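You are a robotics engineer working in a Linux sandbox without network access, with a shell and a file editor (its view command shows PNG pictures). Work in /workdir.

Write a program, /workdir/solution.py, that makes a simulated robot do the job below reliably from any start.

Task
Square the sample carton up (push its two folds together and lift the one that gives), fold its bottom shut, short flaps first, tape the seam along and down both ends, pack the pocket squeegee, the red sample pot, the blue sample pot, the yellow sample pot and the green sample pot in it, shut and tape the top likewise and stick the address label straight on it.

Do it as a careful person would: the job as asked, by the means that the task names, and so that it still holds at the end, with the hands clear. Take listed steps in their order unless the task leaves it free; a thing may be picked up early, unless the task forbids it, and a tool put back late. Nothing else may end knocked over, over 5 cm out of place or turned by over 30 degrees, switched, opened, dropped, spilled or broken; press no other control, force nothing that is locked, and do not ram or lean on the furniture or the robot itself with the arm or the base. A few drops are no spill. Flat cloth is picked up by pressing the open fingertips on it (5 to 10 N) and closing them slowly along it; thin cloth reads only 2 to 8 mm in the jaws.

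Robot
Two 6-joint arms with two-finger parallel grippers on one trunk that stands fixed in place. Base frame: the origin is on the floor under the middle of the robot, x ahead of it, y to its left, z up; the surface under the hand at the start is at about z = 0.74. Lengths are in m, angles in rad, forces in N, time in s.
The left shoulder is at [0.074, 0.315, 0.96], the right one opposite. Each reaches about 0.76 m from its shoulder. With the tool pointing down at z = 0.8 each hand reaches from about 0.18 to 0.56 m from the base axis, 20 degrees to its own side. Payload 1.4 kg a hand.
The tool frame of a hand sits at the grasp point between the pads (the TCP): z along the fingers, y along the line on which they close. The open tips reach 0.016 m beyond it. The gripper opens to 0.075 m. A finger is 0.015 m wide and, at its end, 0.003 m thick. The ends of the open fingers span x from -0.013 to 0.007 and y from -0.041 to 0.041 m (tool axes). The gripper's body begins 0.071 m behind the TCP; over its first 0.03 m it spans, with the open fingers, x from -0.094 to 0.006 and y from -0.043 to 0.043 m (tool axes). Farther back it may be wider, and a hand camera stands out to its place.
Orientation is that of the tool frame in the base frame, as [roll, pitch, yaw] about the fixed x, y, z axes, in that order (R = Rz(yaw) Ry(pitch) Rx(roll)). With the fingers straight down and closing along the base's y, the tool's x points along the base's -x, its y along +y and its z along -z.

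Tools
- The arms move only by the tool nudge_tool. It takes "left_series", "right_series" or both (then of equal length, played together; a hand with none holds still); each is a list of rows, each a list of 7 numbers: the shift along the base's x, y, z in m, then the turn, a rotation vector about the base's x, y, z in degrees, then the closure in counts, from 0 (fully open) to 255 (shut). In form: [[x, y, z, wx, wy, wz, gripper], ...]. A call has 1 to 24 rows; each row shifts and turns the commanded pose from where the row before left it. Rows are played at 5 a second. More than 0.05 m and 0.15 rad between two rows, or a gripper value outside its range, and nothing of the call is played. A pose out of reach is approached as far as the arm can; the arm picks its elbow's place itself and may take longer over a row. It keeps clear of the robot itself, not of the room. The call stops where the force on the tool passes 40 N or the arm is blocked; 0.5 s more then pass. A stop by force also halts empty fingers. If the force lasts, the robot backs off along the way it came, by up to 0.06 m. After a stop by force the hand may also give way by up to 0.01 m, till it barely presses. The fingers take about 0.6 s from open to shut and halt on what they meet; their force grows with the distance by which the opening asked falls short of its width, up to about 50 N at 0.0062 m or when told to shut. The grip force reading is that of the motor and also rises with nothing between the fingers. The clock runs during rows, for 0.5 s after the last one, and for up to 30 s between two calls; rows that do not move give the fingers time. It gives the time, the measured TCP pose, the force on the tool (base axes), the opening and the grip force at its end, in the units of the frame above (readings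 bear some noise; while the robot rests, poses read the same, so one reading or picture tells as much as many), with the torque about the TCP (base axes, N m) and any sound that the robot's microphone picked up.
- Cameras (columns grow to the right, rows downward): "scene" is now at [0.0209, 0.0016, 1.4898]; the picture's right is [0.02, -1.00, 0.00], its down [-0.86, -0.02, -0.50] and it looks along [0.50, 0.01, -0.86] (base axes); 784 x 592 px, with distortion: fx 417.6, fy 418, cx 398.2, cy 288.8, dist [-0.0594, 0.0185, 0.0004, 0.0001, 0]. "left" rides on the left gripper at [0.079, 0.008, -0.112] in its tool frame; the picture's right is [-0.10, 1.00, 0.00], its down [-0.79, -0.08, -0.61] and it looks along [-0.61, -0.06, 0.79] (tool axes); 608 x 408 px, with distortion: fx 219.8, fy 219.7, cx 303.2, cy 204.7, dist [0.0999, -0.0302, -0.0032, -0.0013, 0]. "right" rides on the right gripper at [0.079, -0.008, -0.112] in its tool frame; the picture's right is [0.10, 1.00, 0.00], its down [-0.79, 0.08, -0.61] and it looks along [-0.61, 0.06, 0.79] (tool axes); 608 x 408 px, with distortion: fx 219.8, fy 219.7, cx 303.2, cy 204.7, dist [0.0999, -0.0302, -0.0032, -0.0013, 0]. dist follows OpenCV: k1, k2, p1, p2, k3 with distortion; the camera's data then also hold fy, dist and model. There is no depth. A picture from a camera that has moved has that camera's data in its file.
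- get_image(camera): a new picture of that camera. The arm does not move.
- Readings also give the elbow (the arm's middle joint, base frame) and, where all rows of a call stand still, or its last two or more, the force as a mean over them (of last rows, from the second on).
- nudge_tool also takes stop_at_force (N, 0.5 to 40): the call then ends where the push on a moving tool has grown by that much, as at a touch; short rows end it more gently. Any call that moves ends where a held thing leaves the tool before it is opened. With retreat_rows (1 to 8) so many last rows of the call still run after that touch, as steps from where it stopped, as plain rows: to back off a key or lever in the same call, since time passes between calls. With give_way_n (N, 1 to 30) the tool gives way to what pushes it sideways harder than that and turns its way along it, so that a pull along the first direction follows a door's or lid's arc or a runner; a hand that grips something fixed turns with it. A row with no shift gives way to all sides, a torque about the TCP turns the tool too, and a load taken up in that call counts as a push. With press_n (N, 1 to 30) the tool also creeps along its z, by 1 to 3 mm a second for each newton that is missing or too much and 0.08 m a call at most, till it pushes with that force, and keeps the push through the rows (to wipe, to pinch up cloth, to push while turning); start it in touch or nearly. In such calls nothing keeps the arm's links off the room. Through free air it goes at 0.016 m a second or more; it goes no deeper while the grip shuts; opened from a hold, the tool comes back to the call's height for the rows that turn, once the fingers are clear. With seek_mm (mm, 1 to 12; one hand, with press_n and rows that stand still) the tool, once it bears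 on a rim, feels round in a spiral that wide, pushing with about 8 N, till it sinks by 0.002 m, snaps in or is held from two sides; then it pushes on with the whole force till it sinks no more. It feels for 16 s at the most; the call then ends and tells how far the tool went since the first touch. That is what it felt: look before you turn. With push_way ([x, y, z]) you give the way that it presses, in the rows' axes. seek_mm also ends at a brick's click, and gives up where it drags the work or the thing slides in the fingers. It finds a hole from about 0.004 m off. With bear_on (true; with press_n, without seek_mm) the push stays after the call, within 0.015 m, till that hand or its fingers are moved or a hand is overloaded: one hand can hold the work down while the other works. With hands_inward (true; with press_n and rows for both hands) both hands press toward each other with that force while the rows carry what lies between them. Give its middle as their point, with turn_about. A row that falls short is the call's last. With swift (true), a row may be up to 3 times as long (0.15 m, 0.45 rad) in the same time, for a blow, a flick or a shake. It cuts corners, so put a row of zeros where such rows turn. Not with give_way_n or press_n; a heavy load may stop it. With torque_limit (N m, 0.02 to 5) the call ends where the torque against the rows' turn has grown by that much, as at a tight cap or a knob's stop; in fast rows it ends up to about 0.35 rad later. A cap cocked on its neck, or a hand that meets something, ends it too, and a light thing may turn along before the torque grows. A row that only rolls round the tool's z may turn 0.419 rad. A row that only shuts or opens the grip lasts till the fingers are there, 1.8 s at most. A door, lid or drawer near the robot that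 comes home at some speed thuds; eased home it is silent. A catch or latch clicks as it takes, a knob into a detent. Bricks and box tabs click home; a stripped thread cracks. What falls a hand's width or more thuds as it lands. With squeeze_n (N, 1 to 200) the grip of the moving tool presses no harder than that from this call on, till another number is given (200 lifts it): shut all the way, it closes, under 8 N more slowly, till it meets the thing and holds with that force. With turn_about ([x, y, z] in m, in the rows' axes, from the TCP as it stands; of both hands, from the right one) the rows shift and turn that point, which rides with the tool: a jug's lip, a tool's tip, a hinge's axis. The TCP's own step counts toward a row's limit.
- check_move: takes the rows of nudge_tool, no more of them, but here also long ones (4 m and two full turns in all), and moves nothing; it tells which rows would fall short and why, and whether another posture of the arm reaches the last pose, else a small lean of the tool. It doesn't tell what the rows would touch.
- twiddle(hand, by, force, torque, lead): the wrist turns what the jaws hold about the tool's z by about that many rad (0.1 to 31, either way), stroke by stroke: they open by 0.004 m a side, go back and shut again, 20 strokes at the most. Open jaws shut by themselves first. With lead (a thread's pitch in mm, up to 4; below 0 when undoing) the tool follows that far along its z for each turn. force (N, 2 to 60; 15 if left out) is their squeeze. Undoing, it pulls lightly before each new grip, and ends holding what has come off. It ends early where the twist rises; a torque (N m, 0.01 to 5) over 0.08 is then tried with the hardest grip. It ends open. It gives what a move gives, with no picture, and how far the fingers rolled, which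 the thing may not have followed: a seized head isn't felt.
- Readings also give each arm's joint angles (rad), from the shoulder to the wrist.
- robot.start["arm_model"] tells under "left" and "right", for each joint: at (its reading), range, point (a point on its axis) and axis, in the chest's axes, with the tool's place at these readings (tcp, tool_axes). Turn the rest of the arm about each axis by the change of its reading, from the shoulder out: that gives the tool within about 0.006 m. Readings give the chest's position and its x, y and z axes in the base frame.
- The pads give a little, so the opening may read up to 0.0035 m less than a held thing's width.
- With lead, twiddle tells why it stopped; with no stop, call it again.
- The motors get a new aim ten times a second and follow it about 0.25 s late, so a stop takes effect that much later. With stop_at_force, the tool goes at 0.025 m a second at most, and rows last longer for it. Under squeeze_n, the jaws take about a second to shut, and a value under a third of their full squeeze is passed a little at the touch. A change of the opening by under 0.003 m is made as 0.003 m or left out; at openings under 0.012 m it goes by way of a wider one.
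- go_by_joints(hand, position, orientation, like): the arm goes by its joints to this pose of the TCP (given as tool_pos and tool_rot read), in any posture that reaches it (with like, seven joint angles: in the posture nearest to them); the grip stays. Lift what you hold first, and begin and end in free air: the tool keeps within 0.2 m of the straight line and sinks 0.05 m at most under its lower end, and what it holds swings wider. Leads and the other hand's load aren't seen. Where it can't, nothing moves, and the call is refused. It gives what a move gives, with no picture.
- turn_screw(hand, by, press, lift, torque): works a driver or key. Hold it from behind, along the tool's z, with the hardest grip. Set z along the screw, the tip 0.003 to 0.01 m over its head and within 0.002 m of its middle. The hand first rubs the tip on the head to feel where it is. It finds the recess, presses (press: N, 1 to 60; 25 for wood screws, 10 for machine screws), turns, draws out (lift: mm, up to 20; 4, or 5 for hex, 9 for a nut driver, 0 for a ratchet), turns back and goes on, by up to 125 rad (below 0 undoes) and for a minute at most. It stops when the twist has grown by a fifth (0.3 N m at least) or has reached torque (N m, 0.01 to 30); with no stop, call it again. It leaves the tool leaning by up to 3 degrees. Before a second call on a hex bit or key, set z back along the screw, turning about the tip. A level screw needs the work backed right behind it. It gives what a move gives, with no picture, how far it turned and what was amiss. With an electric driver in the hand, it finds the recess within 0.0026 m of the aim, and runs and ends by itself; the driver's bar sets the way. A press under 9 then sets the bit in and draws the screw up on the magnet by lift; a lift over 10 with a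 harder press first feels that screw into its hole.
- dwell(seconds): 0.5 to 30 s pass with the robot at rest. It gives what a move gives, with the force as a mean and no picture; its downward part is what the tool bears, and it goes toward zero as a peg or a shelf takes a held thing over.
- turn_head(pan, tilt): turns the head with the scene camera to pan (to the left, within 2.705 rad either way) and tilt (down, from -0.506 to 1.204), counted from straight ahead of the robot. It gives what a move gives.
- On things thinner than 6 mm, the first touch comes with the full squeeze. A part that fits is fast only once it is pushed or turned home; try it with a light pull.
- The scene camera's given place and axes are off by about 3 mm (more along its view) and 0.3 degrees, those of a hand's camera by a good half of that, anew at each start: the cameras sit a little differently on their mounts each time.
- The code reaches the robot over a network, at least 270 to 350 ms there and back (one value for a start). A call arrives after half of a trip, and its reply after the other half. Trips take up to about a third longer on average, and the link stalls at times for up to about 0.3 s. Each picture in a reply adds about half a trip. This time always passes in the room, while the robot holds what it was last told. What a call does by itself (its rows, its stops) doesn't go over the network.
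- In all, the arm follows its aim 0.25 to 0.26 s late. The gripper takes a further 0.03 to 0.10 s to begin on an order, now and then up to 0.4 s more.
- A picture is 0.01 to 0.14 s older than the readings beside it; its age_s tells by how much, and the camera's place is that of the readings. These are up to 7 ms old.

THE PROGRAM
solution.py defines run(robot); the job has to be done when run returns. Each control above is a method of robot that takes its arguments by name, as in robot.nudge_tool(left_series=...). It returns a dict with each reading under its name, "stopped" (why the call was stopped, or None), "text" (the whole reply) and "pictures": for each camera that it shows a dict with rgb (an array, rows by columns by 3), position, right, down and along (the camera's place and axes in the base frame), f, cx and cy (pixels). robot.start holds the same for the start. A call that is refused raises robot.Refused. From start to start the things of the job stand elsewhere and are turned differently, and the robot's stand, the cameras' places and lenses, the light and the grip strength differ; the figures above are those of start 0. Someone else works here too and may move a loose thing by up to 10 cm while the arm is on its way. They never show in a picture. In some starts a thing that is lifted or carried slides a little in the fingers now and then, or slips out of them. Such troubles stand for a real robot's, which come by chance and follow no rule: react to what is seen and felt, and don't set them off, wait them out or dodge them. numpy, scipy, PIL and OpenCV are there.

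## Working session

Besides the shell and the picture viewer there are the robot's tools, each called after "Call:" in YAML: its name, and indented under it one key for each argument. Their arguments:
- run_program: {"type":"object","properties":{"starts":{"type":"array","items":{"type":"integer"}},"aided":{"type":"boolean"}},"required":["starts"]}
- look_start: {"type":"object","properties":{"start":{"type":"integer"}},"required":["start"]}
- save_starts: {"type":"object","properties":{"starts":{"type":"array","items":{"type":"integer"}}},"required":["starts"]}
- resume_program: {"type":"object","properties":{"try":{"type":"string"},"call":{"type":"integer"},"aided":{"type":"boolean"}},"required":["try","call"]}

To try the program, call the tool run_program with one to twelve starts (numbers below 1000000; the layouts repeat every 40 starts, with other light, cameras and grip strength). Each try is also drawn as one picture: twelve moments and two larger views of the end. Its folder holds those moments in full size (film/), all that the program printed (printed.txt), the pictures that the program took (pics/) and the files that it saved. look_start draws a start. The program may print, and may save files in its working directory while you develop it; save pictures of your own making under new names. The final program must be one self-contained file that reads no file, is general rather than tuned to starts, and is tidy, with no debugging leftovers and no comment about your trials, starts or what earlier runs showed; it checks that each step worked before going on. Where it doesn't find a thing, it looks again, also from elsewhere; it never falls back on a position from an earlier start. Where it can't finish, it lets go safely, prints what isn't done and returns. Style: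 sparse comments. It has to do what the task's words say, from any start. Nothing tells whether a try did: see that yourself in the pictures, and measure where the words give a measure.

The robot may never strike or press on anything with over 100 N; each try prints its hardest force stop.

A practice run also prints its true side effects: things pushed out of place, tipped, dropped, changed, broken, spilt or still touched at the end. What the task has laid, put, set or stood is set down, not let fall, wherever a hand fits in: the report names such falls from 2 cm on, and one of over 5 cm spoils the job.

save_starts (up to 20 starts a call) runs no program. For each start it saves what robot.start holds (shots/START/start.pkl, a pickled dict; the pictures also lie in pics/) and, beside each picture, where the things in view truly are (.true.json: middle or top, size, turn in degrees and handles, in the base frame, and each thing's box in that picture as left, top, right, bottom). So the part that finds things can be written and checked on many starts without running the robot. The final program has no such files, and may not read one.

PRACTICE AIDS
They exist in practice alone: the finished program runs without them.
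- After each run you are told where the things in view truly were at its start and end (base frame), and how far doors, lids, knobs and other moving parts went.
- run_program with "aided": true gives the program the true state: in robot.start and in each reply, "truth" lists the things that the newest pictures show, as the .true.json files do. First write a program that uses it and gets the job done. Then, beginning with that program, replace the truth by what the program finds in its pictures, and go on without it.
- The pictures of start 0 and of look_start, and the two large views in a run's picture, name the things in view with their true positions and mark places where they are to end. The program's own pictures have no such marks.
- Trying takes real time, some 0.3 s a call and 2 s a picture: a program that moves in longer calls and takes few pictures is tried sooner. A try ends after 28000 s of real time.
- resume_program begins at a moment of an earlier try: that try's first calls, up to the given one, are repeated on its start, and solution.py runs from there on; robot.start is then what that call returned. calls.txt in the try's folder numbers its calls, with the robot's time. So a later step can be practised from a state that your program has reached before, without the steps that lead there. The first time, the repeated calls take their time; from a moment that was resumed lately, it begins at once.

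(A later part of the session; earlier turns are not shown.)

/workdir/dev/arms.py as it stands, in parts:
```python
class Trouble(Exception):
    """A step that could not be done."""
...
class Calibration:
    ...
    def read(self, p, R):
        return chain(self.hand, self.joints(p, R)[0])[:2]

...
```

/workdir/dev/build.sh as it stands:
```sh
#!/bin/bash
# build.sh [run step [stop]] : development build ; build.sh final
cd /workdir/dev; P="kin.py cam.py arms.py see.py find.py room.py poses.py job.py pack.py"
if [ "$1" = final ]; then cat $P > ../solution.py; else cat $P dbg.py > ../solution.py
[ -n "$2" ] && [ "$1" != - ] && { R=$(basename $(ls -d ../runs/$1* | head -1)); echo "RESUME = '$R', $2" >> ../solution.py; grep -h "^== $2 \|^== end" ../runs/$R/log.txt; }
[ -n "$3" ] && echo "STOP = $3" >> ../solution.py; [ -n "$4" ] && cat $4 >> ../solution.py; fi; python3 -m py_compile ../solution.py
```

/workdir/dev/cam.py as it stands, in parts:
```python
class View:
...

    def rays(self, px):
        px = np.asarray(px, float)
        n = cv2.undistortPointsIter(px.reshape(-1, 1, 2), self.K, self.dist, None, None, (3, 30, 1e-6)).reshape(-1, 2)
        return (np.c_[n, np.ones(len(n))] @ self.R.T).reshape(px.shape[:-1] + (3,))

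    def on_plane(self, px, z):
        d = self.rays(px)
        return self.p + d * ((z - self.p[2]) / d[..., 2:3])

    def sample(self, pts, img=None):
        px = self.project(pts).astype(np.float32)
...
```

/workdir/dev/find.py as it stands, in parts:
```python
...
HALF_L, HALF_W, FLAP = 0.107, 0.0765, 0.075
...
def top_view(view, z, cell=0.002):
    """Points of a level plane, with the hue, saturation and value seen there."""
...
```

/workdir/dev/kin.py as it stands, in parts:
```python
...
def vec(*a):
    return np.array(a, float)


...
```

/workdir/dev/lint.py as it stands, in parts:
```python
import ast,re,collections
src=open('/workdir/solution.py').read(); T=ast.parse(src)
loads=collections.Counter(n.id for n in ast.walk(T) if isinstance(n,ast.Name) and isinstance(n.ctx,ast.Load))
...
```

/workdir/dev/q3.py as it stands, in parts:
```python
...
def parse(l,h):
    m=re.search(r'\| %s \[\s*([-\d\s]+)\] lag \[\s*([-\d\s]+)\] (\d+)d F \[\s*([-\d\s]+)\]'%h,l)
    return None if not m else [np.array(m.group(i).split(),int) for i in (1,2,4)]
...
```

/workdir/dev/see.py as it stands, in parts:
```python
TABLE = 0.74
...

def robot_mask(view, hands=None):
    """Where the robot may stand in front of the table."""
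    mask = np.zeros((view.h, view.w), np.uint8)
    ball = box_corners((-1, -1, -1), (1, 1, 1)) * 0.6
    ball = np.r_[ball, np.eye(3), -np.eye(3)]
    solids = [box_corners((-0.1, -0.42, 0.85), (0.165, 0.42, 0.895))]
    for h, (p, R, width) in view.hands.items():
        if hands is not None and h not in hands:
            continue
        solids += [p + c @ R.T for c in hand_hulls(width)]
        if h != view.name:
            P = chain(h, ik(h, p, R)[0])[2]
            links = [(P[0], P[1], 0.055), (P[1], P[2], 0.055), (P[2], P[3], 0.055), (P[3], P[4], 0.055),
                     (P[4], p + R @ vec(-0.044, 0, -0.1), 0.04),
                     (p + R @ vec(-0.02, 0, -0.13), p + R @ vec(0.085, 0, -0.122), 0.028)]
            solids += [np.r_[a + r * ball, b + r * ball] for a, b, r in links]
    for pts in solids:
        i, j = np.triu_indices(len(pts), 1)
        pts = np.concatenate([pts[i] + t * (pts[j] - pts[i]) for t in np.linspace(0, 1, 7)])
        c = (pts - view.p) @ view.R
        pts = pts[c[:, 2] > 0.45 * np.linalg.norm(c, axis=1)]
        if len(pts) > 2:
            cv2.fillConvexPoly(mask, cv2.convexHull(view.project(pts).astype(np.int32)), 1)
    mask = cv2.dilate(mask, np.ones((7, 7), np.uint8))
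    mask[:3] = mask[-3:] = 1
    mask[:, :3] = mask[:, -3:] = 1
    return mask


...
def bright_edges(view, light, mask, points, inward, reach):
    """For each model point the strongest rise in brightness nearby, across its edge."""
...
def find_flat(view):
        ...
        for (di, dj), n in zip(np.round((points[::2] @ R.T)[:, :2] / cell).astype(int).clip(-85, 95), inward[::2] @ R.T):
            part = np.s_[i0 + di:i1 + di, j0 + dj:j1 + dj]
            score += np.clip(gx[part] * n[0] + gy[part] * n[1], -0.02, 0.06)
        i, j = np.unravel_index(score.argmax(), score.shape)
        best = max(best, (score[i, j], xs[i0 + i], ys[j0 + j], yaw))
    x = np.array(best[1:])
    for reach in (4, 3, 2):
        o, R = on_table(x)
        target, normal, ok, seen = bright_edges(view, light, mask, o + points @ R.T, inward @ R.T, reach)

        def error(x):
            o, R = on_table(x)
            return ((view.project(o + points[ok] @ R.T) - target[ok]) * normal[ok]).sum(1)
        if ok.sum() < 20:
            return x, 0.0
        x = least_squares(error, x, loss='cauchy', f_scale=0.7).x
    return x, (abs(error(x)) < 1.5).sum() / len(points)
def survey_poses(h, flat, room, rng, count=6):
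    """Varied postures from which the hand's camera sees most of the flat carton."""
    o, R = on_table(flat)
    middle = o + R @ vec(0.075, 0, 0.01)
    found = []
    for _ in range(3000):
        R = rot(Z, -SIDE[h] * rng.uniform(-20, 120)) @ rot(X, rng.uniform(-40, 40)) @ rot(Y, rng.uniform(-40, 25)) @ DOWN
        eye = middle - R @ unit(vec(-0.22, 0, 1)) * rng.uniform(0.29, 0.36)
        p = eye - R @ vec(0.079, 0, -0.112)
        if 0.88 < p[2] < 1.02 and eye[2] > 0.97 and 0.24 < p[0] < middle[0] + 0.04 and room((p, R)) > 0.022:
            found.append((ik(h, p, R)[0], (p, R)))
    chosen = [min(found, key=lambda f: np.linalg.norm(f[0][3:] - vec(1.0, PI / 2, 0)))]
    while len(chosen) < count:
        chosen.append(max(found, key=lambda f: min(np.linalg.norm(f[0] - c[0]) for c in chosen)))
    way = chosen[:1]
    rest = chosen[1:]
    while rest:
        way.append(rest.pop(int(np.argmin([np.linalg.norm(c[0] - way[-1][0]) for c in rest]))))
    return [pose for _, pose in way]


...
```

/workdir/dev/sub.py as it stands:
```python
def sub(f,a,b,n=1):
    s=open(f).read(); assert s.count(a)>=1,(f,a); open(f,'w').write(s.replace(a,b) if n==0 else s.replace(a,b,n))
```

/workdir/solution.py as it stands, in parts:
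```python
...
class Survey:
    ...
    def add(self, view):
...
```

```bash
cd /workdir/dev; cat find.py
```

```text
POTS = {'red': (2, 12), 'blue': (221, 24), 'yellow': (56, 14), 'green': (135, 24)}
HALF_L, HALF_W, FLAP = 0.107, 0.0765, 0.075
MIDDLE = {0: 0.0785, 90: 0.126, 180: 0.0785, 270: 0.0528}


def turns(axis, deg):
    return Rotation.from_rotvec(np.radians(np.reshape(deg, (-1, 1))) * axis).as_matrix()


def box_edges(half, least=0.02):
    steps, edges = np.linspace(-0.85, 0.85, 6), []
    for k in np.flatnonzero(2 * vec(*half) > least):
        for a, b in ((-1, -1), (-1, 1), (1, -1), (1, 1)):
            edges.append(np.roll(np.c_[steps, np.full(6, a), np.full(6, b)], k, axis=1) * half)
    return np.array(edges)


def ring_edges(radius):
    a = np.linspace(0, 2 * PI, 48, endpoint=False).reshape(8, 6)
    return radius * np.stack([np.cos(a), np.sin(a), 0 * a], -1)


class Shape:
    """Boxes, upright drums and level rings that stand on the table at x, y and a turn in degrees; a fourth number raises them."""

    def __init__(self, boxes=(), drums=(), rings=()):
        self.centres = np.array([part[0] for part in (*boxes, *drums, *rings)], float)
        self.solids = [(vec(*half), 0.0) for _, half in boxes] + [(vec(r, r, h), r) for _, r, h in drums]
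        self.edges = [box_edges(half) for _, half in boxes] + [np.zeros((0, 6, 3))] * len(drums) + [ring_edges(r) for _, r in rings]

    def local(self, x):
        return np.broadcast_to(self.centres, (len(x), *self.centres.shape)), np.broadcast_to(np.eye(3), (len(x), len(self.centres), 3, 3))

    def varied(self, x, changes):
        return x + changes

    def parts(self, x):
        (p, R), turn = self.local(x), turns(Z, x[:, 2])
        return np.c_[x[:, :2], TABLE + x[:, -1] * (x.shape[1] == 4)][:, None] + p @ turn.transpose(0, 2, 1), turn[:, None] @ R

    def blocks(self, x):
        p, R = self.parts(np.array([x], float))
        return [(p[0, i], R[0, i], *solid) for i, solid in enumerate(self.solids)]

    def points(self, x, chosen=None):
        p, R = self.parts(x)
        local = np.concatenate(self.edges)
        part = np.concatenate([np.full(len(e), i) for i, e in enumerate(self.edges)])
        if chosen is not None:
            local, part = local[chosen], part[chosen]
        return p[:, part, None] + local @ R[:, part].transpose(0, 1, 3, 2)


class Carton(Shape):
    """The carton rolled forward by 0 (top flaps away), 90 (bottom up), 180 or 270 degrees (top up).
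    After x, y and turn come the angle of its walls and the folds of the near, right, far and left flap at its open end."""

    def __init__(self, roll):
        self.roll = roll
        self.solids = [(vec(*half), 0.0) for w, h, f in 2 * [(0.105, 0.0505, 0.1005), (0.075, 0.0465, 0.071)]
                       for half in ((w, h, 0.002), (f, FLAP / 2, 0.002), (f, FLAP / 2, 0.002))]
        self.edges = [box_edges(half) for half, _ in self.solids]

    def varied(self, x, changes):
        """The upper wall of the lying tube, which shows best, stays put while the others lean."""
        y = x + changes
        if not self.roll:
            y[:, :2] += 0.075 * (np.cos(np.radians(x[..., 3])) - np.cos(np.radians(y[:, 3])))[:, None] * turns(Z, y[:, 2])[:, :2, 0]
        return y

    def local(self, x):
        n, shear = len(x), x[:, 3]
        p, R, corner = [], [], np.zeros((n, 3))
        for i in range(4):
            wall = turns(-Y, i // 2 * 180 + i % 2 * shear)
            w, h, _ = self.solids[3 * i][0]
            middle = corner + wall @ vec(w, 0, -0.0017)
            corner = corner + wall @ vec(2 * w, 0, 0)
            p.append(middle), R.append(wall)
            for end in (-1, 1):
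                shut = end == -1 and self.roll > 90
                fold = np.full(n, 90.0) if shut else x[:, 4 + (i if self.roll < 270 else (2 - i) % 4)] * ((end == -1) == (self.roll <= 90))
                flap = wall @ turns(X, end * fold)
                p.append(middle + wall @ vec(0, end * h, 0) + flap @ vec(0, end * FLAP / 2, 0)), R.append(flap)
        p, R = np.stack(p, 1), np.stack(R, 1)
        p = p - p[:, ::3].mean(1, keepdims=True)
        roll = rot(-X, self.roll)
        height = MIDDLE[self.roll] if self.roll else 0.0037 + 0.075 * np.sin(np.radians(shear))[:, None, None]
        return p @ roll.T + height * Z, roll @ R


MOUTH = Carton(0)
MOUTH.edges = [e[(e[:, :, 1] < -0.036).all(1) & (i % 3 == 1)] for i, e in enumerate(MOUTH.edges)]
POT = Shape(drums=[((0, 0, 0.025), 0.027, 0.0208)], rings=[((0, 0, 0.046), 0.027)])
SQUEEGEE = Shape([((0, 0.011, 0.015), (0.045, 0.016, 0.011)), ((0, -0.016, 0.015), (0.045, 0.011, 0.003))])
TRAY = Shape([((0, 0, 0.011), (0.085, 0.125, 0.001))])
FEEDER = Shape([((0, 0.026, 0.037), (0.06, 0.059, 0.037)), ((0, 0, 0.075), (0.038, 0.057, 0.0003))])
HUB, GUN_HEIGHT = vec(0.036, 0.009, 0), 0.029
GUN = Shape([((-0.092, -0.017, 0.027), (0.062, 0.012, 0.014))], [((0.036, 0.009, 0.027), 0.053, 0.0265), ((0.128, -0.04, 0.027), 0.026, 0.0265)],
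            [((0.036, 0.009, 0.055), 0.037), ((0.036, 0.009, 0.054), 0.053)])


def in_sight(view, points, blocks):
    seen = (points - view.p) @ view.R[:, 2] > 0.03
    for centre, R, half, rounding in blocks:
        start, d = (points - centre) @ R, (view.p - points) @ R + 1e-9
        t = np.stack([(s * np.maximum(half - 0.0004 - vec(0.2, 0.2, 0) * rounding, 1e-4) - start) / d for s in (-1, 1)])
        seen &= (t.min(0).max(-1) > t.max(0).min(-1)) | (t.max(0).min(-1) < 0)
    return seen


def slopes(view, blur):
    """Gradients of the colours, relative to the brightness around; none on the robot or where the backdrop has the same."""
    if view.free is None:
        view.free = 1 - robot_mask(view).astype(np.float32)
    if blur not in view.slopes:
        picture = view.rgb.astype(np.float32)
        scale = blur * view.free / (cv2.GaussianBlur(picture.mean(2), (0, 0), 3 * blur + 2) + 20)
        smooth = cv2.GaussianBlur(picture, (0, 0), blur)
        found = [g * scale[..., None] for g in np.gradient(smooth, axis=(1, 0))]
        if view.backdrop:
            middle = vec(0.5, -0.1, TABLE)
            shift = np.c_[np.eye(2), view.project(middle) - view.backdrop.project(middle)]
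            fresh = [g - cv2.warpAffine(old, shift, (view.w, view.h)) for g, old in zip(found, slopes(view.backdrop, blur))]
            before, after = (cv2.GaussianBlur((gx * gx + gy * gy).sum(2), (0, 0), blur)[..., None] for gx, gy in (found, fresh))
            found = [np.where(after < before, new, g) for g, new in zip(found, fresh)]
        view.slopes[blur] = found
    return view.slopes[blur]


def backdrop(view, flat):
    """The picture with the flat carton blanked out."""
    view.free = 1 - robot_mask(view).astype(np.float32)
    hull = cv2.convexHull(view.project(Carton(0).points(flat[None]).reshape(-1, 3)).astype(np.int32))
    cv2.polylines(view.free, [hull], True, 0, 15)
    cv2.fillConvexPoly(view.free, hull, 0)
    view.slopes = {}
    return view


def edge_strength(view, points, seen, blur):
    px = view.project(points).astype(np.float32)
    t = np.gradient(px, axis=-2)
    t *= seen[..., None] / (np.linalg.norm(t, axis=-1, keepdims=True) + 1e-6)
    flat = px.reshape(len(px), -1, 2)
    gx, gy = (cv2.remap(g, flat, None, cv2.INTER_LINEAR).reshape(*px.shape[:-1], 3) for g in slopes(view, blur))
    return np.linalg.norm((gx * t[..., 1:] - gy * t[..., :1]).sum(-2), axis=-1) / np.maximum(seen.sum(-1), 1)


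def fit(view, shape, guess, span, others=(), count=1200):
    """The shape's numbers within span of the guess that best explain the picture's edges, and the share found."""
    rng, best, span = np.random.default_rng(0), vec(*guess), vec(*span)
    x = shape.varied(best, span * rng.uniform(-1, 1, (count, len(span))))
    spread = span * 1.5 / count ** (1 / max(3, np.count_nonzero(span)))
    for _ in range(9):
        points = shape.points(best[None])[0]
        seen = in_sight(view, points, shape.blocks(best) + list(others))
        chosen = seen.sum(1) > 2
        if not chosen.any():
            return best, 0.0
        px = view.project(points[chosen])
        pixels = np.linalg.norm(view.project(shape.points(best[None] + spread * (np.arange(len(span)) < 3), chosen)[0]) - px, axis=-1).mean()
        blur = min((0.8, 1.3, 2.0, 3.0, 4.5), key=lambda b: abs(b - 0.6 * pixels))
        weight = seen[chosen].mean(1) * np.sqrt(np.linalg.norm(px[:, 0] - px[:, -1], axis=1))
        strength = np.concatenate([edge_strength(view, shape.points(part, chosen), seen[chosen], blur) for part in np.array_split(x, len(x) // 1200 + 1)])
        order = np.argsort(-(np.log1p(strength / 0.05) @ weight))
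        best, found = x[order[0]], np.tanh(strength[order[0]] / 0.05)
        changed = (rng.random((400, len(span))) < 0.7) & (np.arange(400) % 20 > 0)[:, None]
        x = shape.varied(np.repeat(x[order[:20]], 20, axis=0), spread * rng.normal(size=changed.shape) * changed)
        spread = spread * 0.68
    free = view.sample(shape.points(best[None], chosen)[0], view.free).mean(1)
    return best, float(found @ weight / max(free @ weight, 0.5 * weight.sum()))


def edge_pixels(view, shape, x, others):
    points, lines = shape.points(x[None])[0], np.zeros((view.h, view.w), np.uint8)
    for px, seen in zip(np.round(8 * view.project(points)).astype(np.int32), in_sight(view, points, shape.blocks(x) + others)):
        if seen.sum() > 1:
            cv2.polylines(lines, [px[seen]], False, 1, 2, shift=3)
    return lines > 0


def ridges(view):
    """The pixels of a picture's thin edges, how clear they are, and twice the angle of their normals."""
    gx, gy = slopes(view, 0.8)
    size, tensor = np.sqrt((gx * gx + gy * gy).sum(2)), ((2 * gx * gy).sum(2), (gx * gx - gy * gy).sum(2))
    thin = cv2.Canny(*((3000 * size * f(np.arctan2(*tensor) / 2)).astype(np.int16) for f in (np.cos, np.sin)), 60, 60, L2gradient=True) > 0
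    twice = np.arctan2(*(cv2.GaussianBlur(t, (0, 0), 1.5)[thin] for t in tensor))
    return np.argwhere(thin)[:, ::-1], np.clip(25 * size[thin] - 0.5, 0, 1), twice


def explained(view, shape, x, others):
    """How much of the picture's edges lies on the shape's, less a share for the length of these."""
    (pixels, weight, twice), points = ridges(view), shape.points(x[None])[0]
    on = np.zeros(len(pixels), bool)
    for px, seen in zip(view.project(points), in_sight(view, points, shape.blocks(x) + others)):
        if seen.sum() > 1:
            a, b = px[seen][[0, -1]]
            angle = np.arctan2(*(b - a)[::-1])
            near = (abs((pixels - (a + b) / 2) @ _rz(angle)[:2, :2]) < (np.linalg.norm(b - a) / 2, 2)).all(1)
            on |= near & (np.cos(twice - 2 * angle) < -0.85)
    return weight[on].sum() - 0.027 * (edge_pixels(view, shape, x, others) * view.free).sum()


def still_there(before, view, shape, x):
    """The share of a shape's edges in an earlier picture that shows again where the robot does not hide it."""
    old, new = np.array(slopes(before, 1.3)), np.array(slopes(view, 1.3))
    lines = edge_pixels(before, shape, x, []) & (view.free > 0)
    return (old * new)[:, lines].sum() / ((old * old)[:, lines].sum() + 1e-9)


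def top_view(view, z, cell=0.002):
    """Points of a level plane, with the hue, saturation and value seen there."""
    grid = np.stack(np.meshgrid(np.arange(0.1, 0.9, cell), np.arange(-0.85, 0.7, cell), [z], indexing='ij'), -1)[:, :, 0]
    slopes(view, 1.3)
    colour = view.sample(grid, cv2.GaussianBlur(view.rgb, (0, 0), 0.8) * view.free[..., None] / 255)
    colour *= ((grid - view.p) @ view.R[:, 2] > 0.45 * np.linalg.norm(grid - view.p, axis=-1))[..., None]
    return (grid, *cv2.split(cv2.cvtColor(colour, cv2.COLOR_RGB2HSV)))


def patches(grid, mask, least):
    """The points of each connected patch of at least that many cells, the largest first."""
    count, label, stats, _ = cv2.connectedComponentsWithStats(cv2.morphologyEx(mask.astype(np.uint8), cv2.MORPH_OPEN, np.ones((3, 3))))
    return [grid[label == i][:, :2] for i in np.argsort(-stats[:, 4]) if i and stats[i, 4] >= least]


def near_hue(hue, middle, within):
    return abs((hue - middle + 180) % 360 - 180) < within


def heading(d):
    return np.degrees(np.arctan2(d[1], d[0]))


def long_way(points):
    return np.linalg.eigh(np.cov(points.T))[1][:, 1]


def surest(fits, least):
    x, share = max(fits, key=lambda f: f[1], default=(None, 0))
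    return x if share > least else None


def colour_at(view, points):
    """Hue, saturation and value at a list of points."""
    return cv2.cvtColor(view.sample(points[None]) / np.float32(255), cv2.COLOR_RGB2HSV)[0].T


def find_pot(view, colour, avoid):
    """Fits a pot to each patch of its colour, be that the lid or, where glare bleaches the lid, the side."""
    def coloured(x):
        o, towards = vec(x[0], x[1], TABLE), heading(view.p[:2] - x[:2])
        lid = [o + rot(Z, turn) @ vec(r, 0, 0.046) for r in (0.009, 0.02) for turn in range(0, 360, 45)]
        side = [o + rot(Z, towards + turn) @ vec(0.027, 0, z) for z in (0.03, 0.036) for turn in (-45, -15, 15, 45)]
        hue, sat, _ = colour_at(view, np.array(lid + side))
        own, foreign = near_hue(hue, middle, within) & (sat > 0.2), ~near_hue(hue, middle, within + 4) & (sat > 0.25)
        return min(1.0, 0.5 + 2 * own.mean()) * (1 - 0.7 * foreign.mean())
    grid, hue, sat, val = top_view(view, TABLE + 0.046)
    (middle, within), fits = POTS[colour], []
    tinted = near_hue(hue, middle, within) & (val > 0.2) & (grid[..., 1] > -0.22)
    for patch in (patch for level in (0.42, 0.25, 0.13) for patch in patches(grid, tinted & (sat > level), 50)):
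        if np.ptp(patch @ long_way(patch)) < 0.11 and not avoid(patch.mean(0)) and surest(fits, 0.9) is None:
            ahead = unit(patch.mean(0) - view.p[:2])
            for beyond, span in ((0, 0.034), (0.004, 0.008), (0.016, 0.008), (0.034, 0.012)):
                x, share = fit(view, POT, (*patch.mean(0) + beyond * ahead, 0), (span, span, 0), count=600)
                fits.append((x, share * coloured(x)))
    return fits


def find_squeegee(view, last, pots, others, avoid):
    """Looks for the yellow blade; where glare bleaches it, for the outline."""
    grid, hue, sat, val = top_view(view, TABLE + 0.018)
    yellow = near_hue(hue, 45, 19) & (val > 0.25)

    def strips(*masks):
        for patch in (patch for mask in masks for patch in patches(grid, mask & (grid[..., 1] > -0.22), 200)):
            d = long_way(patch)
            length, width = np.ptp(patch @ d), np.ptp(patch @ vec(-d[1], d[0]))
            if 0.06 < length < 0.11 and width < 0.7 * length:
                yield from ((*patch.mean(0) + 0.011 * s * vec(-d[1], d[0]), heading(s * d)) for s in (-1, 1))

    def judged(guess):
        x, share = fit(view, SQUEEGEE, guess, (0.016, 0.016, 9), others, 500)
        share -= 0.2 * any(np.linalg.norm((x - pot)[:2]) < 0.04 for pot in pots)
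        share -= 0.3 * all(np.linalg.norm((x - other)[:2]) > 0.22 for other in (*pots, *last))
        tops = (vec(x[0], x[1], TABLE) + np.linspace((-0.03, y, z), (0.03, y, z), 7) @ rot(Z, x[2]).T for y, z in ((0.011, 0.026), (-0.019, 0.018)))
        wood, blade = (colour_at(view, top).mean(1) for top in tops)
        yellower = blade[1] - wood[1] + 0.013 * min(blade[0] - wood[0], 7)
        if yellower > 0.1 and 0.7 * blade[2] < wood[2] < 1.4 * blade[2] and near_hue(wood[0], 40, 22) and near_hue(blade[0], 46, 21):
            return x, share
        return x, (share - 0.24) * (min(wood[2], blade[2]) > 0.93)
    beside_pots = [(*np.mean(pots, 0)[:2] - 0.12 * rot(Z, turn)[:2, 1], turn) for turn in range(0, 360, 12) if pots]
    blades = strips(*(yellow & (sat > level) for level in (0.36, 0.47, 0.55, 0.63, 0.72)))
    fits = []
    for guesses in ([*last, *blades], strips(yellow & (sat > 0.1) & (val > 0.93), val > 0.97), beside_pots):
        if surest(fits, 0.8) is None:
            fits += [judged(guess) for guess in guesses if not avoid(guess[:2])]
    return fits


def find_label(view):
    grid, hue, sat, val = top_view(view, TABLE + 0.075)
    ground = cv2.morphologyEx(val, cv2.MORPH_OPEN, np.ones((61, 61)))
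    mask = cv2.morphologyEx(((sat < 0.2) & (val > 1.7 * ground + 0.1)).astype(np.uint8), cv2.MORPH_CLOSE, np.ones((7, 7)))
    fits = []
    for patch in patches(grid, mask * (grid[..., 1] < -0.2), 1100):
        middle, size, turn = cv2.minAreaRect(patch.astype(np.float32))
        if 0.055 < min(size) < 0.11 and 0.08 < max(size) < 0.15:
            turn = (turn + 90 * (size[0] > size[1])) % 180 - 180
            for missing, span in ((0, 0.012), (0.114 - max(size), 0.005)):
                fits.append(fit(view, FEEDER, (*middle - missing / 2 * rot(Z, turn)[:2, 1], turn), (span, span, 6), count=500))
    return fits


def turned_gun(x, turn):
    return np.r_[x[:2] + ((rot(Z, x[2]) - rot(Z, x[2] + turn)) @ HUB)[:2], x[2] + turn, x[3:]]


def fit_gun(view, rough):
    """The roll's rings leave the gun's turn open; the red of the handle settles it."""
    def red_share(x):
        handle = np.array(list(product(np.linspace(-0.14, -0.045, 8), (-0.026, -0.017, -0.008), (0.02, 0.037))))
        hue, sat, _ = colour_at(view, vec(x[0], x[1], TABLE) + handle @ rot(Z, x[2]).T)
        return np.mean(near_hue(hue, 2, 12) & (sat > 0.3))
    options = np.arange(-24, 25, 2)
    turn = np.average(options, weights=[red_share(turned_gun(rough, turn)) ** 4 + 1e-4 for turn in options])
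    return fit(view, GUN, turned_gun(rough, turn), (0.003, 0.003, 2, 0.002)[:len(rough)])


def find_gun(view):
    grid, hue, sat, val = top_view(view, TABLE + 0.04)
    red = patches(grid, near_hue(hue, 2, 12) & (sat > 0.45) & (val > 0.1) & (grid[..., 1] < -0.2), 250)
    fits = []
    for handle in red:
        d = long_way(handle)
        for hub in red:
            way = hub.mean(0) - handle.mean(0)
            if np.ptp(handle @ d) > 0.08 and 0.09 < abs(way @ d) < 0.18 and np.ptp(hub @ long_way(hub)) < 0.095:
                yaw = heading(d * np.sign(way @ d))
                guess = 0.5 * (hub.mean(0) + handle.mean(0)) + (rot(Z, yaw) @ vec(0.028, 0.004, 0))[:2]
                fits.append(fit_gun(view, fit(view, GUN, (*guess, yaw), (0.025, 0.025, 10))[0]))
    return fits


def find_tray(view, squeegee, pots):
    middle, turn = np.mean([x[:2] for x in (squeegee, *pots)], axis=0), squeegee[2]
    others = [b for x in pots for b in POT.blocks(x)]
    x, share = fit(view, TRAY, (*middle, turn), (0.035, 0.035, 12), others)
    return [(x, share + 0.15)]


def find_poster(view, tint):
    """The two ends of the poster's foot, if the light tints its paper no more than that."""
    grid, hue, sat, val = top_view(view, TABLE + 0.004)
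    pale = cv2.morphologyEx(((sat < tint) & (val > 0.27)).astype(np.uint8), cv2.MORPH_CLOSE, np.ones((5, 5)))
    found = patches(grid, pale * (grid[..., 0] > 0.45) * (abs(grid[..., 1] + 0.13) < 0.37), 4000)
    if not found:
        return None
    foot = np.array([found[0][found[0][:, 1] == y].min(0) for y in np.unique(found[0][:, 1])])
    lines = [np.polyfit(foot[[i, i + 30], 1], foot[[i, i + 30], 0], 1) for i in range(len(foot) - 30)]
    on = max((abs(np.polyval(l, foot[:, 1]) - foot[:, 0]) < 0.004 for l in lines if abs(l[0]) < 0.6), key=np.sum, default=np.zeros(1))
    if not 90 < on.sum() < 230:
        return None
    ends = foot[on, 1][[0, -1]]
    return np.c_[np.polyval(np.polyfit(foot[on, 1], foot[on, 0], 1), ends), ends]


def find_table_edge(view):
    """The least x at which the table is seen to be."""
    grid, hue, sat, val = top_view(view, TABLE)
    brown = near_hue(hue, 35, 25) & (sat > 0.1) & (abs(grid[..., 0] - 0.35) < 0.1)
    wood = (near_hue(hue, np.median(hue[brown]), 16) & (sat > 0.5 * np.median(sat[brown])))[:, abs(grid[0, :, 1]) < 0.35]
    share = wood.sum(1) / np.maximum((val > 0)[:, abs(grid[0, :, 1]) < 0.35].sum(1), 60)
    return grid[np.argmax(np.convolve(share > 0.55, np.ones(12), 'valid') == 12), 0, 0]


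def taped_share(view, a, b, across):
    """How much of a line on the carton differs in colour from the card beside it, without being a dark gap."""
    colours = np.log(cv2.GaussianBlur(view.rgb.astype(np.float32), (0, 0), 0.8) + 10)
    strip, card = (view.sample(np.linspace(a, b, 10)[:, None] + np.outer(offsets, across), colours).mean(1) for offsets in ((-0.012, 0, 0.012), (-0.045, 0.045)))
    d = strip - card
    return np.mean((np.linalg.norm(d, axis=1) > 0.07) & ((d.mean(1) > -0.12) | (d[:, 0] - d[:, 2] > 0.2)))


def paper_share(view, middle, along, across):
    """How much of a rectangle with these half sides shows white paper."""
    steps = np.linspace(-1, 1, 11)
    colour = view.sample(middle + steps[:, None, None] * along + steps[:, None] * across, cv2.dilate(view.rgb, np.ones((3, 3))))
    _, sat, val = cv2.split(cv2.cvtColor(colour / np.float32(255), cv2.COLOR_RGB2HSV))
    return np.mean((sat < 0.21) & (val > min(0.45, 1.2 * np.median(view.rgb.max(2)) / 255)))
```

```bash
cd /workdir/dev; sed -n 398,552p job.py
```

```text
    def squaring_room(self, x):
        room, post = self.post(x)
        return min(room, self.scoop_slope(x)[0], self.room.spare([{'right': squeezing(x, post, 0.37)}], (0, 0.075)),
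                   self.standing_room(0, sheared(x, 30)), self.clamp_room(0, sheared(x, 90))[0])

    def expect_walls(self, angle):
        self.expect(sheared(self.carton, angle)[:3], walls=angle)

    def open_tube(self):
        """Lifts the right fold and pushes it toward the left one until the walls part."""
        body, spans = self.body, []

        def station(x, gap=0.008, along=0.27, height=0.018):
            return {'left': backstop(x, self.post(x)[1], 30, height if gap else -0.003, gap),
                    'right': scooping(x, along, height, self.scoop_slope(x)[1])}
        x = self.begin(station, 0.08, self.squaring_room, (0.38, -0.12, -95), right=0.075)
        post = self.post(x)[1]
        body.through([station(x, *under) for under in ((0.005, 0.266, -0.003), (0, 0.25, -0.003), (0, 0.236, 0.002), (0, 0.225, 0.03))], step=0.006)
        body.move(right=squeezing(x, post, 0.37), step=0.006)
        for force in (6, 11, 16, 20, 24, 27, 30):
            body.move(left=backstop(x, post, 30, force=force), right=squeezing(x, post, 0.363 - 0.0003 * force, force), step=0.006, rest=2)
            spans.append(np.linalg.norm(body.pose('right')[0] - body.pose('left')[0]))
            if spans[0] - spans[-1] > 0.008:
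                break
        body.wait(3)
        _, u, _ = axes_of(x)
        body.move(right=[shifted(body.pose('right'), d) for d in (0.03 * u - 0.02 * Z, 0.085 * u - 0.03 * Z, 0.1 * u)], step=0.012)
        body.let_up('left')
        body.move(left=shifted(body.aim('left'), 0.008 * (Z - u)), step=0.01)
        self.expect(walls=14)
        self.finish(0.08, walls=12)

    def raise_walls(self):
        """Pushes the right fold up and over toward the left one."""
        body, post = self.body, self.post(self.carton)[1]
        x = self.begin(lambda x: {'left': backstop(x, post, 48, 0.018, 0.008), 'right': shearing(x, post, x[3], 0, 0.02)}, 0.08)
        body.move(left=[backstop(x, post, 48, 0.004, -0.002), backstop(x, post, 48, gap=-0.002)], right=shearing(x, post, x[3]), step=0.006)
        first = max(x[3] + 3, 35)
        body.move(right=[shearing(x, post, a, np.interp(a, (10, 35), (6, 4))) for a in (x[3], *np.linspace(x[3] + 3, first, 6))], step=0.008)
        body.follow([{'right': shearing(x, post, a, 4)} for a in np.arange(first + 8, 110, 9)], limit=9, step=0.01)
        body.move(left=backstop(x, post, 54, gap=-0.002), step=0.006)
        body.follow([{'right': shearing(x, post, a, 4)} for a in (115, 123, 123)], limit=9, step=0.01)
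        body.wait(30)
        body.relax('right')
        body.move(right=[shearing(x, post, a, 2 * (a > 95)) for a in range(114, 60, -7)] + [shearing(x, post, 63, 0, 0.02)], step=0.012)
        body.move(left=backstop(x, post, 48, 0.005, 0.012), step=0.01)
        self.expect_walls(68)
        self.finish(0.08, walls=16)

    def rock(self, angle, seconds):
        """Leads the upper wall over, so that the creases are bent to that angle for a while."""
        body, braced, post = self.body, self.carton[3] < 78, self.post(self.carton)[1]

        def station(x):
            return {'right': on_tube(x, x[3], height=0.015), **({'left': backstop(x, post, 48, 0.018, 0.008)} if braced else {})}

        def lead(angles):
            for a in angles:
                body.follow([{'right': on_tube(x, a, np.interp(a, (90, 135), (12, 9)), 0.08 * (a - x[3]))}], limit=6, yielding=['right'], step=0.01)
                if a < 100 and body.lag('right')[2] < -0.012:
                    raise Trouble('the hand slipped on the upper wall')
        x = self.begin(station, 0.05)
        if braced:
            body.move(left=[backstop(x, post, 48, 0.004, -0.002), backstop(x, post, 48, gap=-0.002)], step=0.006)
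        body.move(right=[on_tube(x, x[3], force) for force in (0, 12)], step=0.008)
        if braced:
            lead(np.arange(x[3] + 5, 101, 6))
            body.move(left=[backstop(x, post, 48, 0.004, 0.02), backstop(x, post, 60, 0.06, 0.07)], step=0.015)
            self.park('left')
        first = 98 if braced else x[3]
        lead([*np.linspace(first, angle, int(abs(angle - first) / 7) + 2)[1:], angle])
        body.wait(seconds)
        body.relax('right')
        body.move(right=[on_tube(x, a, 8 * (1 - share), 0.08 * (angle - x[3]) * (1 - share)) for a, share in zip(np.linspace(angle, 91, 6), np.linspace(0, 1, 6))], step=0.01)
        self.expect_walls(88)
        return self.finish(0.06, walls=16)[3]

    def square_up(self, within=1.8):
        seconds, back, gain, least, standing, self.loose = 20, 90, 1.2, 74, 88, {'walls': 16}
        for _ in range(10):
            if self.carton[3] > standing:
                self.arrange(self.rolling_room, ROLLING)
            angle = self.carton[3]
            if abs(angle - 90.4) < within:
                return
            if angle < 5:
                self.expect(walls=2)
                self.open_tube()
            elif angle < least:
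                self.raise_walls()
                least = 55
            elif angle < 90:
                self.rock(137, seconds)
                seconds, back, gain, standing = 30, 90, gain * (0.55 if back < 90 else 1), 79
            else:
                back -= gain * (angle - 90)
                self.rock(back, 0.5)
        raise Trouble('the carton does not stay square')

    def turn_bottom_up(self):
        if not self.roll:
            self.square_up(2.9)
            self.roll_over()

    def stand_upright(self):
        while self.roll < 270:
            self.roll_over()

    def splay_long(self):
        """Bends the long flaps out a little, as the short ones do not pass a flap that leans in."""
        body = self.body

        def station(x, angle, moment=0.0):
            return {h: inside_long_flap(h, self.rim(x), angle, moment) for h in SIDE}
        x = self.begin(lambda x: station(x, 26), 0.05, lambda x: self.room.spare([station(x, a) for a in (26, -20)]), (0.41, -0.06, -88))
        body.move(**station(x, 2), step=0.008)
        body.follow([station(x, *bend) for bend in ((-3, 0.15), (-9, 0.3), (-15, 0.36), (-19, 0.38), (-19, 0.38))], limit=3, step=0.008)
        body.wait(4)
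        body.relax(*SIDE)
        body.through([station(x, -8), station(x, 8)], step=0.01)
        self.expect(long=-5)
        self.finish(0.05)

    def fold_short(self):
        body, deepest, self.loose = self.body, {'left': 135, 'right': 118 if self.packed else 135}, {'short': 20}

        def station(x, share, first=-25, pushing=1.0):
            angles = {h: first + share * (deepest[h] - first) for h in SIDE}
            return {h: on_short_flap(h, self.rim(x), a, pushing * np.interp(a, (-5, 0, 30, 140), (0, 0.08, 0.2, 0.42))) for h, a in angles.items()}
        for _ in range(3):
            if self.packed or self.flap_blocked:
                self.splay_long()
            first, self.flap_blocked = min(0, *self.carton[[5, 7]]) - 25, True
            x = self.begin(lambda x: station(x, 0, first, 0), 0.06, lambda x: self.room.spare([station(x, share) for share in (0, 0.4, 1)]), (0.41, -0.06, -88))
            body.through([station(x, share, first) for share in np.linspace(0.07, 1, 14)], step=0.012)
            blocked = max(body.lag(h)[2] for h in SIDE) > 0.012
            body.wait(1 if blocked else 30)
            body.through([station(x, share, 55, max(0.0, 1.6 * share - 0.6)) for share in np.linspace(1, 0, 8)], step=0.015)
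            self.expect(walls=np.clip(x[3], 88, 92), short=85)
            if self.finish(0.06, short=20)[[5, 7]].min() > 55 and not blocked:
                self.flap_blocked = False
                return self.expect(short=88)
        raise Trouble('the short flaps do not stay down')

    def taping_room(self, x):
        top, r = self.top(x), ROLLER_RADIUS
        u, loads = top[1], (NOTHING, held_by((GRIP_AT, GRIP), GUN_BEADS))
        early = (WALL + 0.015, -0.055, 5), (WALL, 0.018, 8), (0.025, r, 15, -8 * Z)
        late = (-WALL - 0.008, r + 0.002, 33), (-WALL - 0.006, -0.012, 45), (-WALL, -0.058, 47, 4 * u), (-WALL - 0.02, -0.05, 32)
        return min(self.room.spare([{'left': on_seam(top, 18), 'right': rolling(top, *w)} for w in early], (0.036, 0.024), loads),
                   self.room.spare([{'left': on_corner(top, 12), 'right': rolling(top, *w)} for w in late], (0, 0.024), loads))

    def steadying(self):
        """The right hand's hold and opening while the far flap is folded. Over the goods it must keep the short flap down."""
        return (on_flap_root, 0.0) if self.packed else (astride_near_flap, 0.04)
```

```bash
cd /workdir/dev; python3 - <<'E'
from sub import sub
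sub('cam.py',"""    def rays(self, px):
        px = np.asarray(px, float)
        n = cv2.undistortPointsIter(px.reshape(-1, 1, 2), self.K, self.dist, None, None, (3, 30, 1e-6)).reshape(-1, 2)
        return (np.c_[n, np.ones(len(n))] @ self.R.T).reshape(px.shape[:-1] + (3,))

    def on_plane(self, px, z):
        d = self.rays(px)
        return self.p + d * ((z - self.p[2]) / d[..., 2:3])

""","")
sub('see.py',"target, normal, ok, seen = bright_edges(view, light, mask, o + points","target, normal, ok, _ = bright_edges(view, light, mask, o + points")
sub('see.py',"""    chosen = [min(found""","""    if len(found) < count:
        raise Trouble('the hands cannot look at the flat carton')
    chosen = [min(found""")
sub('see.py',"def robot_mask(view, hands=None):","def robot_mask(view):")
sub('see.py',"""        if hands is not None and h not in hands:
            continue
""","")
sub('find.py',"count, label, stats, _ =","_, label, stats, _ =")
sub('find.py',"grid, hue, sat, val = top_view(view, TABLE + 0.075)","grid, _, sat, val = top_view(view, TABLE + 0.075)")
sub('find.py',"grid, hue, sat, val = top_view(view, TABLE + 0.004)","grid, _, sat, val = top_view(view, TABLE + 0.004)")
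sub('find.py',"            p.append(middle), R.append(wall)\n","            p.append(middle)\n            R.append(wall)\n")
sub('find.py',"vec(0, end * FLAP / 2, 0)), R.append(flap)\n","vec(0, end * FLAP / 2, 0))\n                R.append(flap)\n")
E
grep -n "robot_mask(\|\.rays(\|on_plane" kin.py cam.py arms.py see.py find.py room.py poses.py job.py pack.py dbg.py | cut -c1-120; cat > defs.py <<'E'
import ast
src=open('/workdir/solution.py').read(); T=ast.parse(src)
calls={}
for n in ast.walk(T):
    if isinstance(n,ast.Call):
        name=getattr(n.func,'id',None) or getattr(n.func,'attr',None); calls.setdefault(name,[]).append(n)
for n in ast.walk(T):
    if isinstance(n,ast.FunctionDef) and n.args.defaults and n.name in calls:
        args=[a.arg for a in n.args.args if a.arg!='self']
        for a in args[len(args)-len(n.args.defaults):]:
            i=args.index(a)
            used=[len(c.args)>i or any(isinstance(x,ast.Starred) for x in c.args) or any(k.arg in (a,None) for k in c.keywords) for c in calls[n.name]]
            if not any(used): print('never given',n.name,a)
E
./build.sh final; python3 defs.py; awk 'length>132{print FILENAME":"FNR": "$0}' kin.py cam.py arms.py see.py find.py room.py poses.py job.py pack.py | wc -l; python3 -c "import black" ; python3 -c "import yapf"; python3 -c "import autopep8"
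```

```text
see.py:21:def robot_mask(view):
see.py:97:    light, mask, cell = brightness(view), robot_mask(view), 0.003
see.py:198:        light, mask = brightness(view), robot_mask(view)
find.py:119:        view.free = 1 - robot_mask(view).astype(np.float32)
find.py:137:    view.free = 1 - robot_mask(view).astype(np.float32)
never given survey_poses count
never given box_edges least
never given top_view cell
64Traceback (most recent call last):
  File "<string>", line 1, in <module>
    import black
ModuleNotFoundError: No module named 'black'
Traceback (most recent call last):
  File "<string>", line 1, in <module>
    import yapf
ModuleNotFoundError: No module named 'yapf'
Traceback (most recent call last):
  File "<string>", line 1, in <module>
    import autopep8
ModuleNotFoundError: No module named 'autopep8'
```

```bash
cd /workdir/dev; cat > wrap.py <<'E'
"""wraps long lines of solution.py inside brackets; the AST stays the same"""
import ast, io, sys, tokenize
LIM = 120
path = '/workdir/solution.py'
src = open(path).read()
before = ast.dump(ast.parse(src))
stuck = set()

def candidates(src):
    lines, stack, out = src.split('\n'), [], {}
    toks = [t for t in tokenize.generate_tokens(io.StringIO(src).readline)]
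    instr = 0
    for i, t in enumerate(toks):
        name = tokenize.tok_name[t.type]
        if name == 'FSTRING_START': instr += 1
        if name == 'FSTRING_END': instr -= 1; continue
        if instr > (name == 'FSTRING_START'): continue
        row, col = t.start
        if stack and row <= len(lines) and len(lines[row - 1]) > LIM and toks[i - 1].end[0] == row and name != 'NL':
            kind = None
            if toks[i - 1].string == ',' and t.string not in ')]}' and not stack[-1]['hold']: kind = 0
            elif t.string == 'for': kind = -6
            elif t.string in ('if', 'and', 'or', 'else'): kind = 3
            elif t.string in ('+', '-', '&', '|') and lines[row - 1][col - 1] == ' ' and lines[row - 1][col + 1] == ' ': kind = 14
            if kind is not None: out.setdefault(row, []).append((col, stack[-1]['col'], len(stack), kind))
        if t.type == tokenize.OP and t.string in '([{': stack.append({'col': col + 1, 'hold': False})
        elif t.type == tokenize.OP and t.string in ')]}': stack.pop()
        elif stack and t.string in ('for', 'lambda'): stack[-1]['hold'] = True
        elif stack and t.string in ('in', ':'): stack[-1]['hold'] = False
    return lines, out

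while True:
    lines, cands = candidates(src)
    done = False
    for row in sorted(cands, reverse=True):
        l = lines[row - 1]
        if l in stuck: continue
        def cost(c):
            col, ind, depth, kind = c
            second = ind + len(l) - col
            return 25 * depth + kind + 60 * (second > LIM) + 0.1 * abs(col - second) + 12 * (len(l) - col < 10)
        ok = [c for c in cands[row] if c[0] - 1 <= LIM and c[0] > c[1] + 8]
        if not ok or cost(min(ok, key=cost)) > 100: stuck.add(l); continue
        col, ind, _, _ = min(ok, key=cost)
        lines[row - 1:row] = [l[:col].rstrip(), ' ' * ind + l[col:]]
        done = True
    src = '\n'.join(lines)
    if not done: break
assert ast.dump(ast.parse(src)) == before
open(path, 'w').write(src)
L = src.split('\n')
for i, l in enumerate(L):
    if len(l) > LIM: print('LONG', l)
    elif len(l) - len(l.lstrip()) > 56: print('DEEP', L[i - 1]); print('    ', l)
E
./build.sh final; python3 wrap.py
```

```text
LONG                 n = max(n, int(np.ceil(max(np.linalg.norm(p1 - p0) / step, np.linalg.norm(logm(R1 @ R0.T)) / turn) - 0.01)))
DEEP                     self.trim[h] = self.trim[h] + np.clip(error, -0.5 / self.STIFFNESS - 0.01,
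                                                               0.5 / self.STIFFNESS + 0.01)
LONG         R = rot(Z, -SIDE[h] * rng.uniform(-20, 120)) @ rot(X, rng.uniform(-40, 40)) @ rot(Y, rng.uniform(-40, 25)) @ DOWN
LONG     """Boxes, upright drums and level rings that stand on the table at x, y and a turn in degrees; a fourth number raises them."""
DEEP         self.edges = [box_edges(half) for _, half in boxes] + [np.zeros((0, 6, 3))] * len(drums) + [ring_edges(r)
                                                                                                         for _, r in rings]
DEEP         return np.broadcast_to(self.centres, (len(x), *self.centres.shape)), np.broadcast_to(np.eye(3),
                                                                                                  (len(x), len(self.centres),
DEEP                                                                                              (len(x), len(self.centres),
                                                                                                   3, 3))
LONG     After x, y and turn come the angle of its walls and the folds of the near, right, far and left flap at its open end."""
DEEP                 fold = np.full(n, 90.0) if shut else x[:, 4 + (i if self.roll < 270
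                                                                    else (2 - i) % 4)] * ((end == -1) == (self.roll <= 90))
LONG     """Gradients of the colours, relative to the brightness around; none on the robot or where the backdrop has the same."""
DEEP     _, label, stats, _ = cv2.connectedComponentsWithStats(cv2.morphologyEx(mask.astype(np.uint8),
                                                                                cv2.MORPH_OPEN, np.ones((3, 3))))
DEEP         if yellower > 0.1 and 0.7 * blade[2] < wood[2] < 1.4 * blade[2] and near_hue(wood[0], 40,
                                                                                          22) and near_hue(blade[0], 46, 21):
DEEP     beads((-0.044, 0, -0.115), (-0.044, 0, -0.166), 0.032, 3), beads((-0.01, 0, -0.135), (0.07, 0, -0.122),
                                                                          0.007, 6), [(0.083, 0, -0.117, 0.019)]])
DEEP             raised = vec(0, -0.25, -0.1, 0.1, 0, 0) + vec(0.25, 0.2, 0.25, 0.35, 0.25,
                                                               0.2) * rng.normal(size=(len(shares), 6))
LONG     """The closed right hand on the upper wall, pushing down the side walls, which stand at that angle, and across them."""
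DEEP         return view if min(good.values()) > 2 and np.abs((find_flat(view)[0]
                                                               - flat) * vec(1, 1, 0.15)).max() < 0.004 else None
LONG         """The carton in a new picture and how well it fits. Its angles are free by so much; it may lie as it formerly did."""
DEEP         self.body.move(**{h: way[1:] for h, way in self.ways_up({h: self.body.aim(h) for h in hands},
                                                                     height, skip).items()}, step=0.03)
DEEP         late = (-WALL - 0.008, r + 0.002, 33), (-WALL - 0.006, -0.012, 45), (-WALL, -0.058, 47, 4 * u), (-WALL - 0.02,
                                                                                                              -0.05, 32)
LONG         """The right hand's hold and opening while the far flap is folded. Over the goods it must keep the short flap down."""
LONG         """Leads one hand's long flap shut. A station is made from the angle, the moment and the other hand's counterpush."""
DEEP                     lambda a, moment, push: {'left': holding_far_flap(rim, 88,
                                                                           np.interp(a, (40, 85), (1.0, 0.6)), push),
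DEEP                                                                       np.interp(a, (40, 85), (1.0, 0.6)), push),
                                                                 'right': on_near_flap(rim, a, moment)})
LONG         """A thing's place, turn and height as the hand above it sees them. A place confirmed from elsewhere holds where glare blinds the hand."""
DEEP                 if np.linalg.norm(seen[:2] - x[:2]) > 0.005 and min(self.body.margin(h, pose)
                                                                         for pose in way[:-1]) < 0.07:
LONG         """The hand's turn, roll, pitch and sideways shift for a thing, fit for packing if there is room, and that room."""
LONG         """Brings the held thing down to the carton's floor. Gives its stations there, or nothing if the way is blocked."""
DEEP         for action in lift * bool(busy) + [self.lay_down] + [self.return_label] * for_good + [self.withdraw,
                                                                                                   self.lay_down, self.park]:
```

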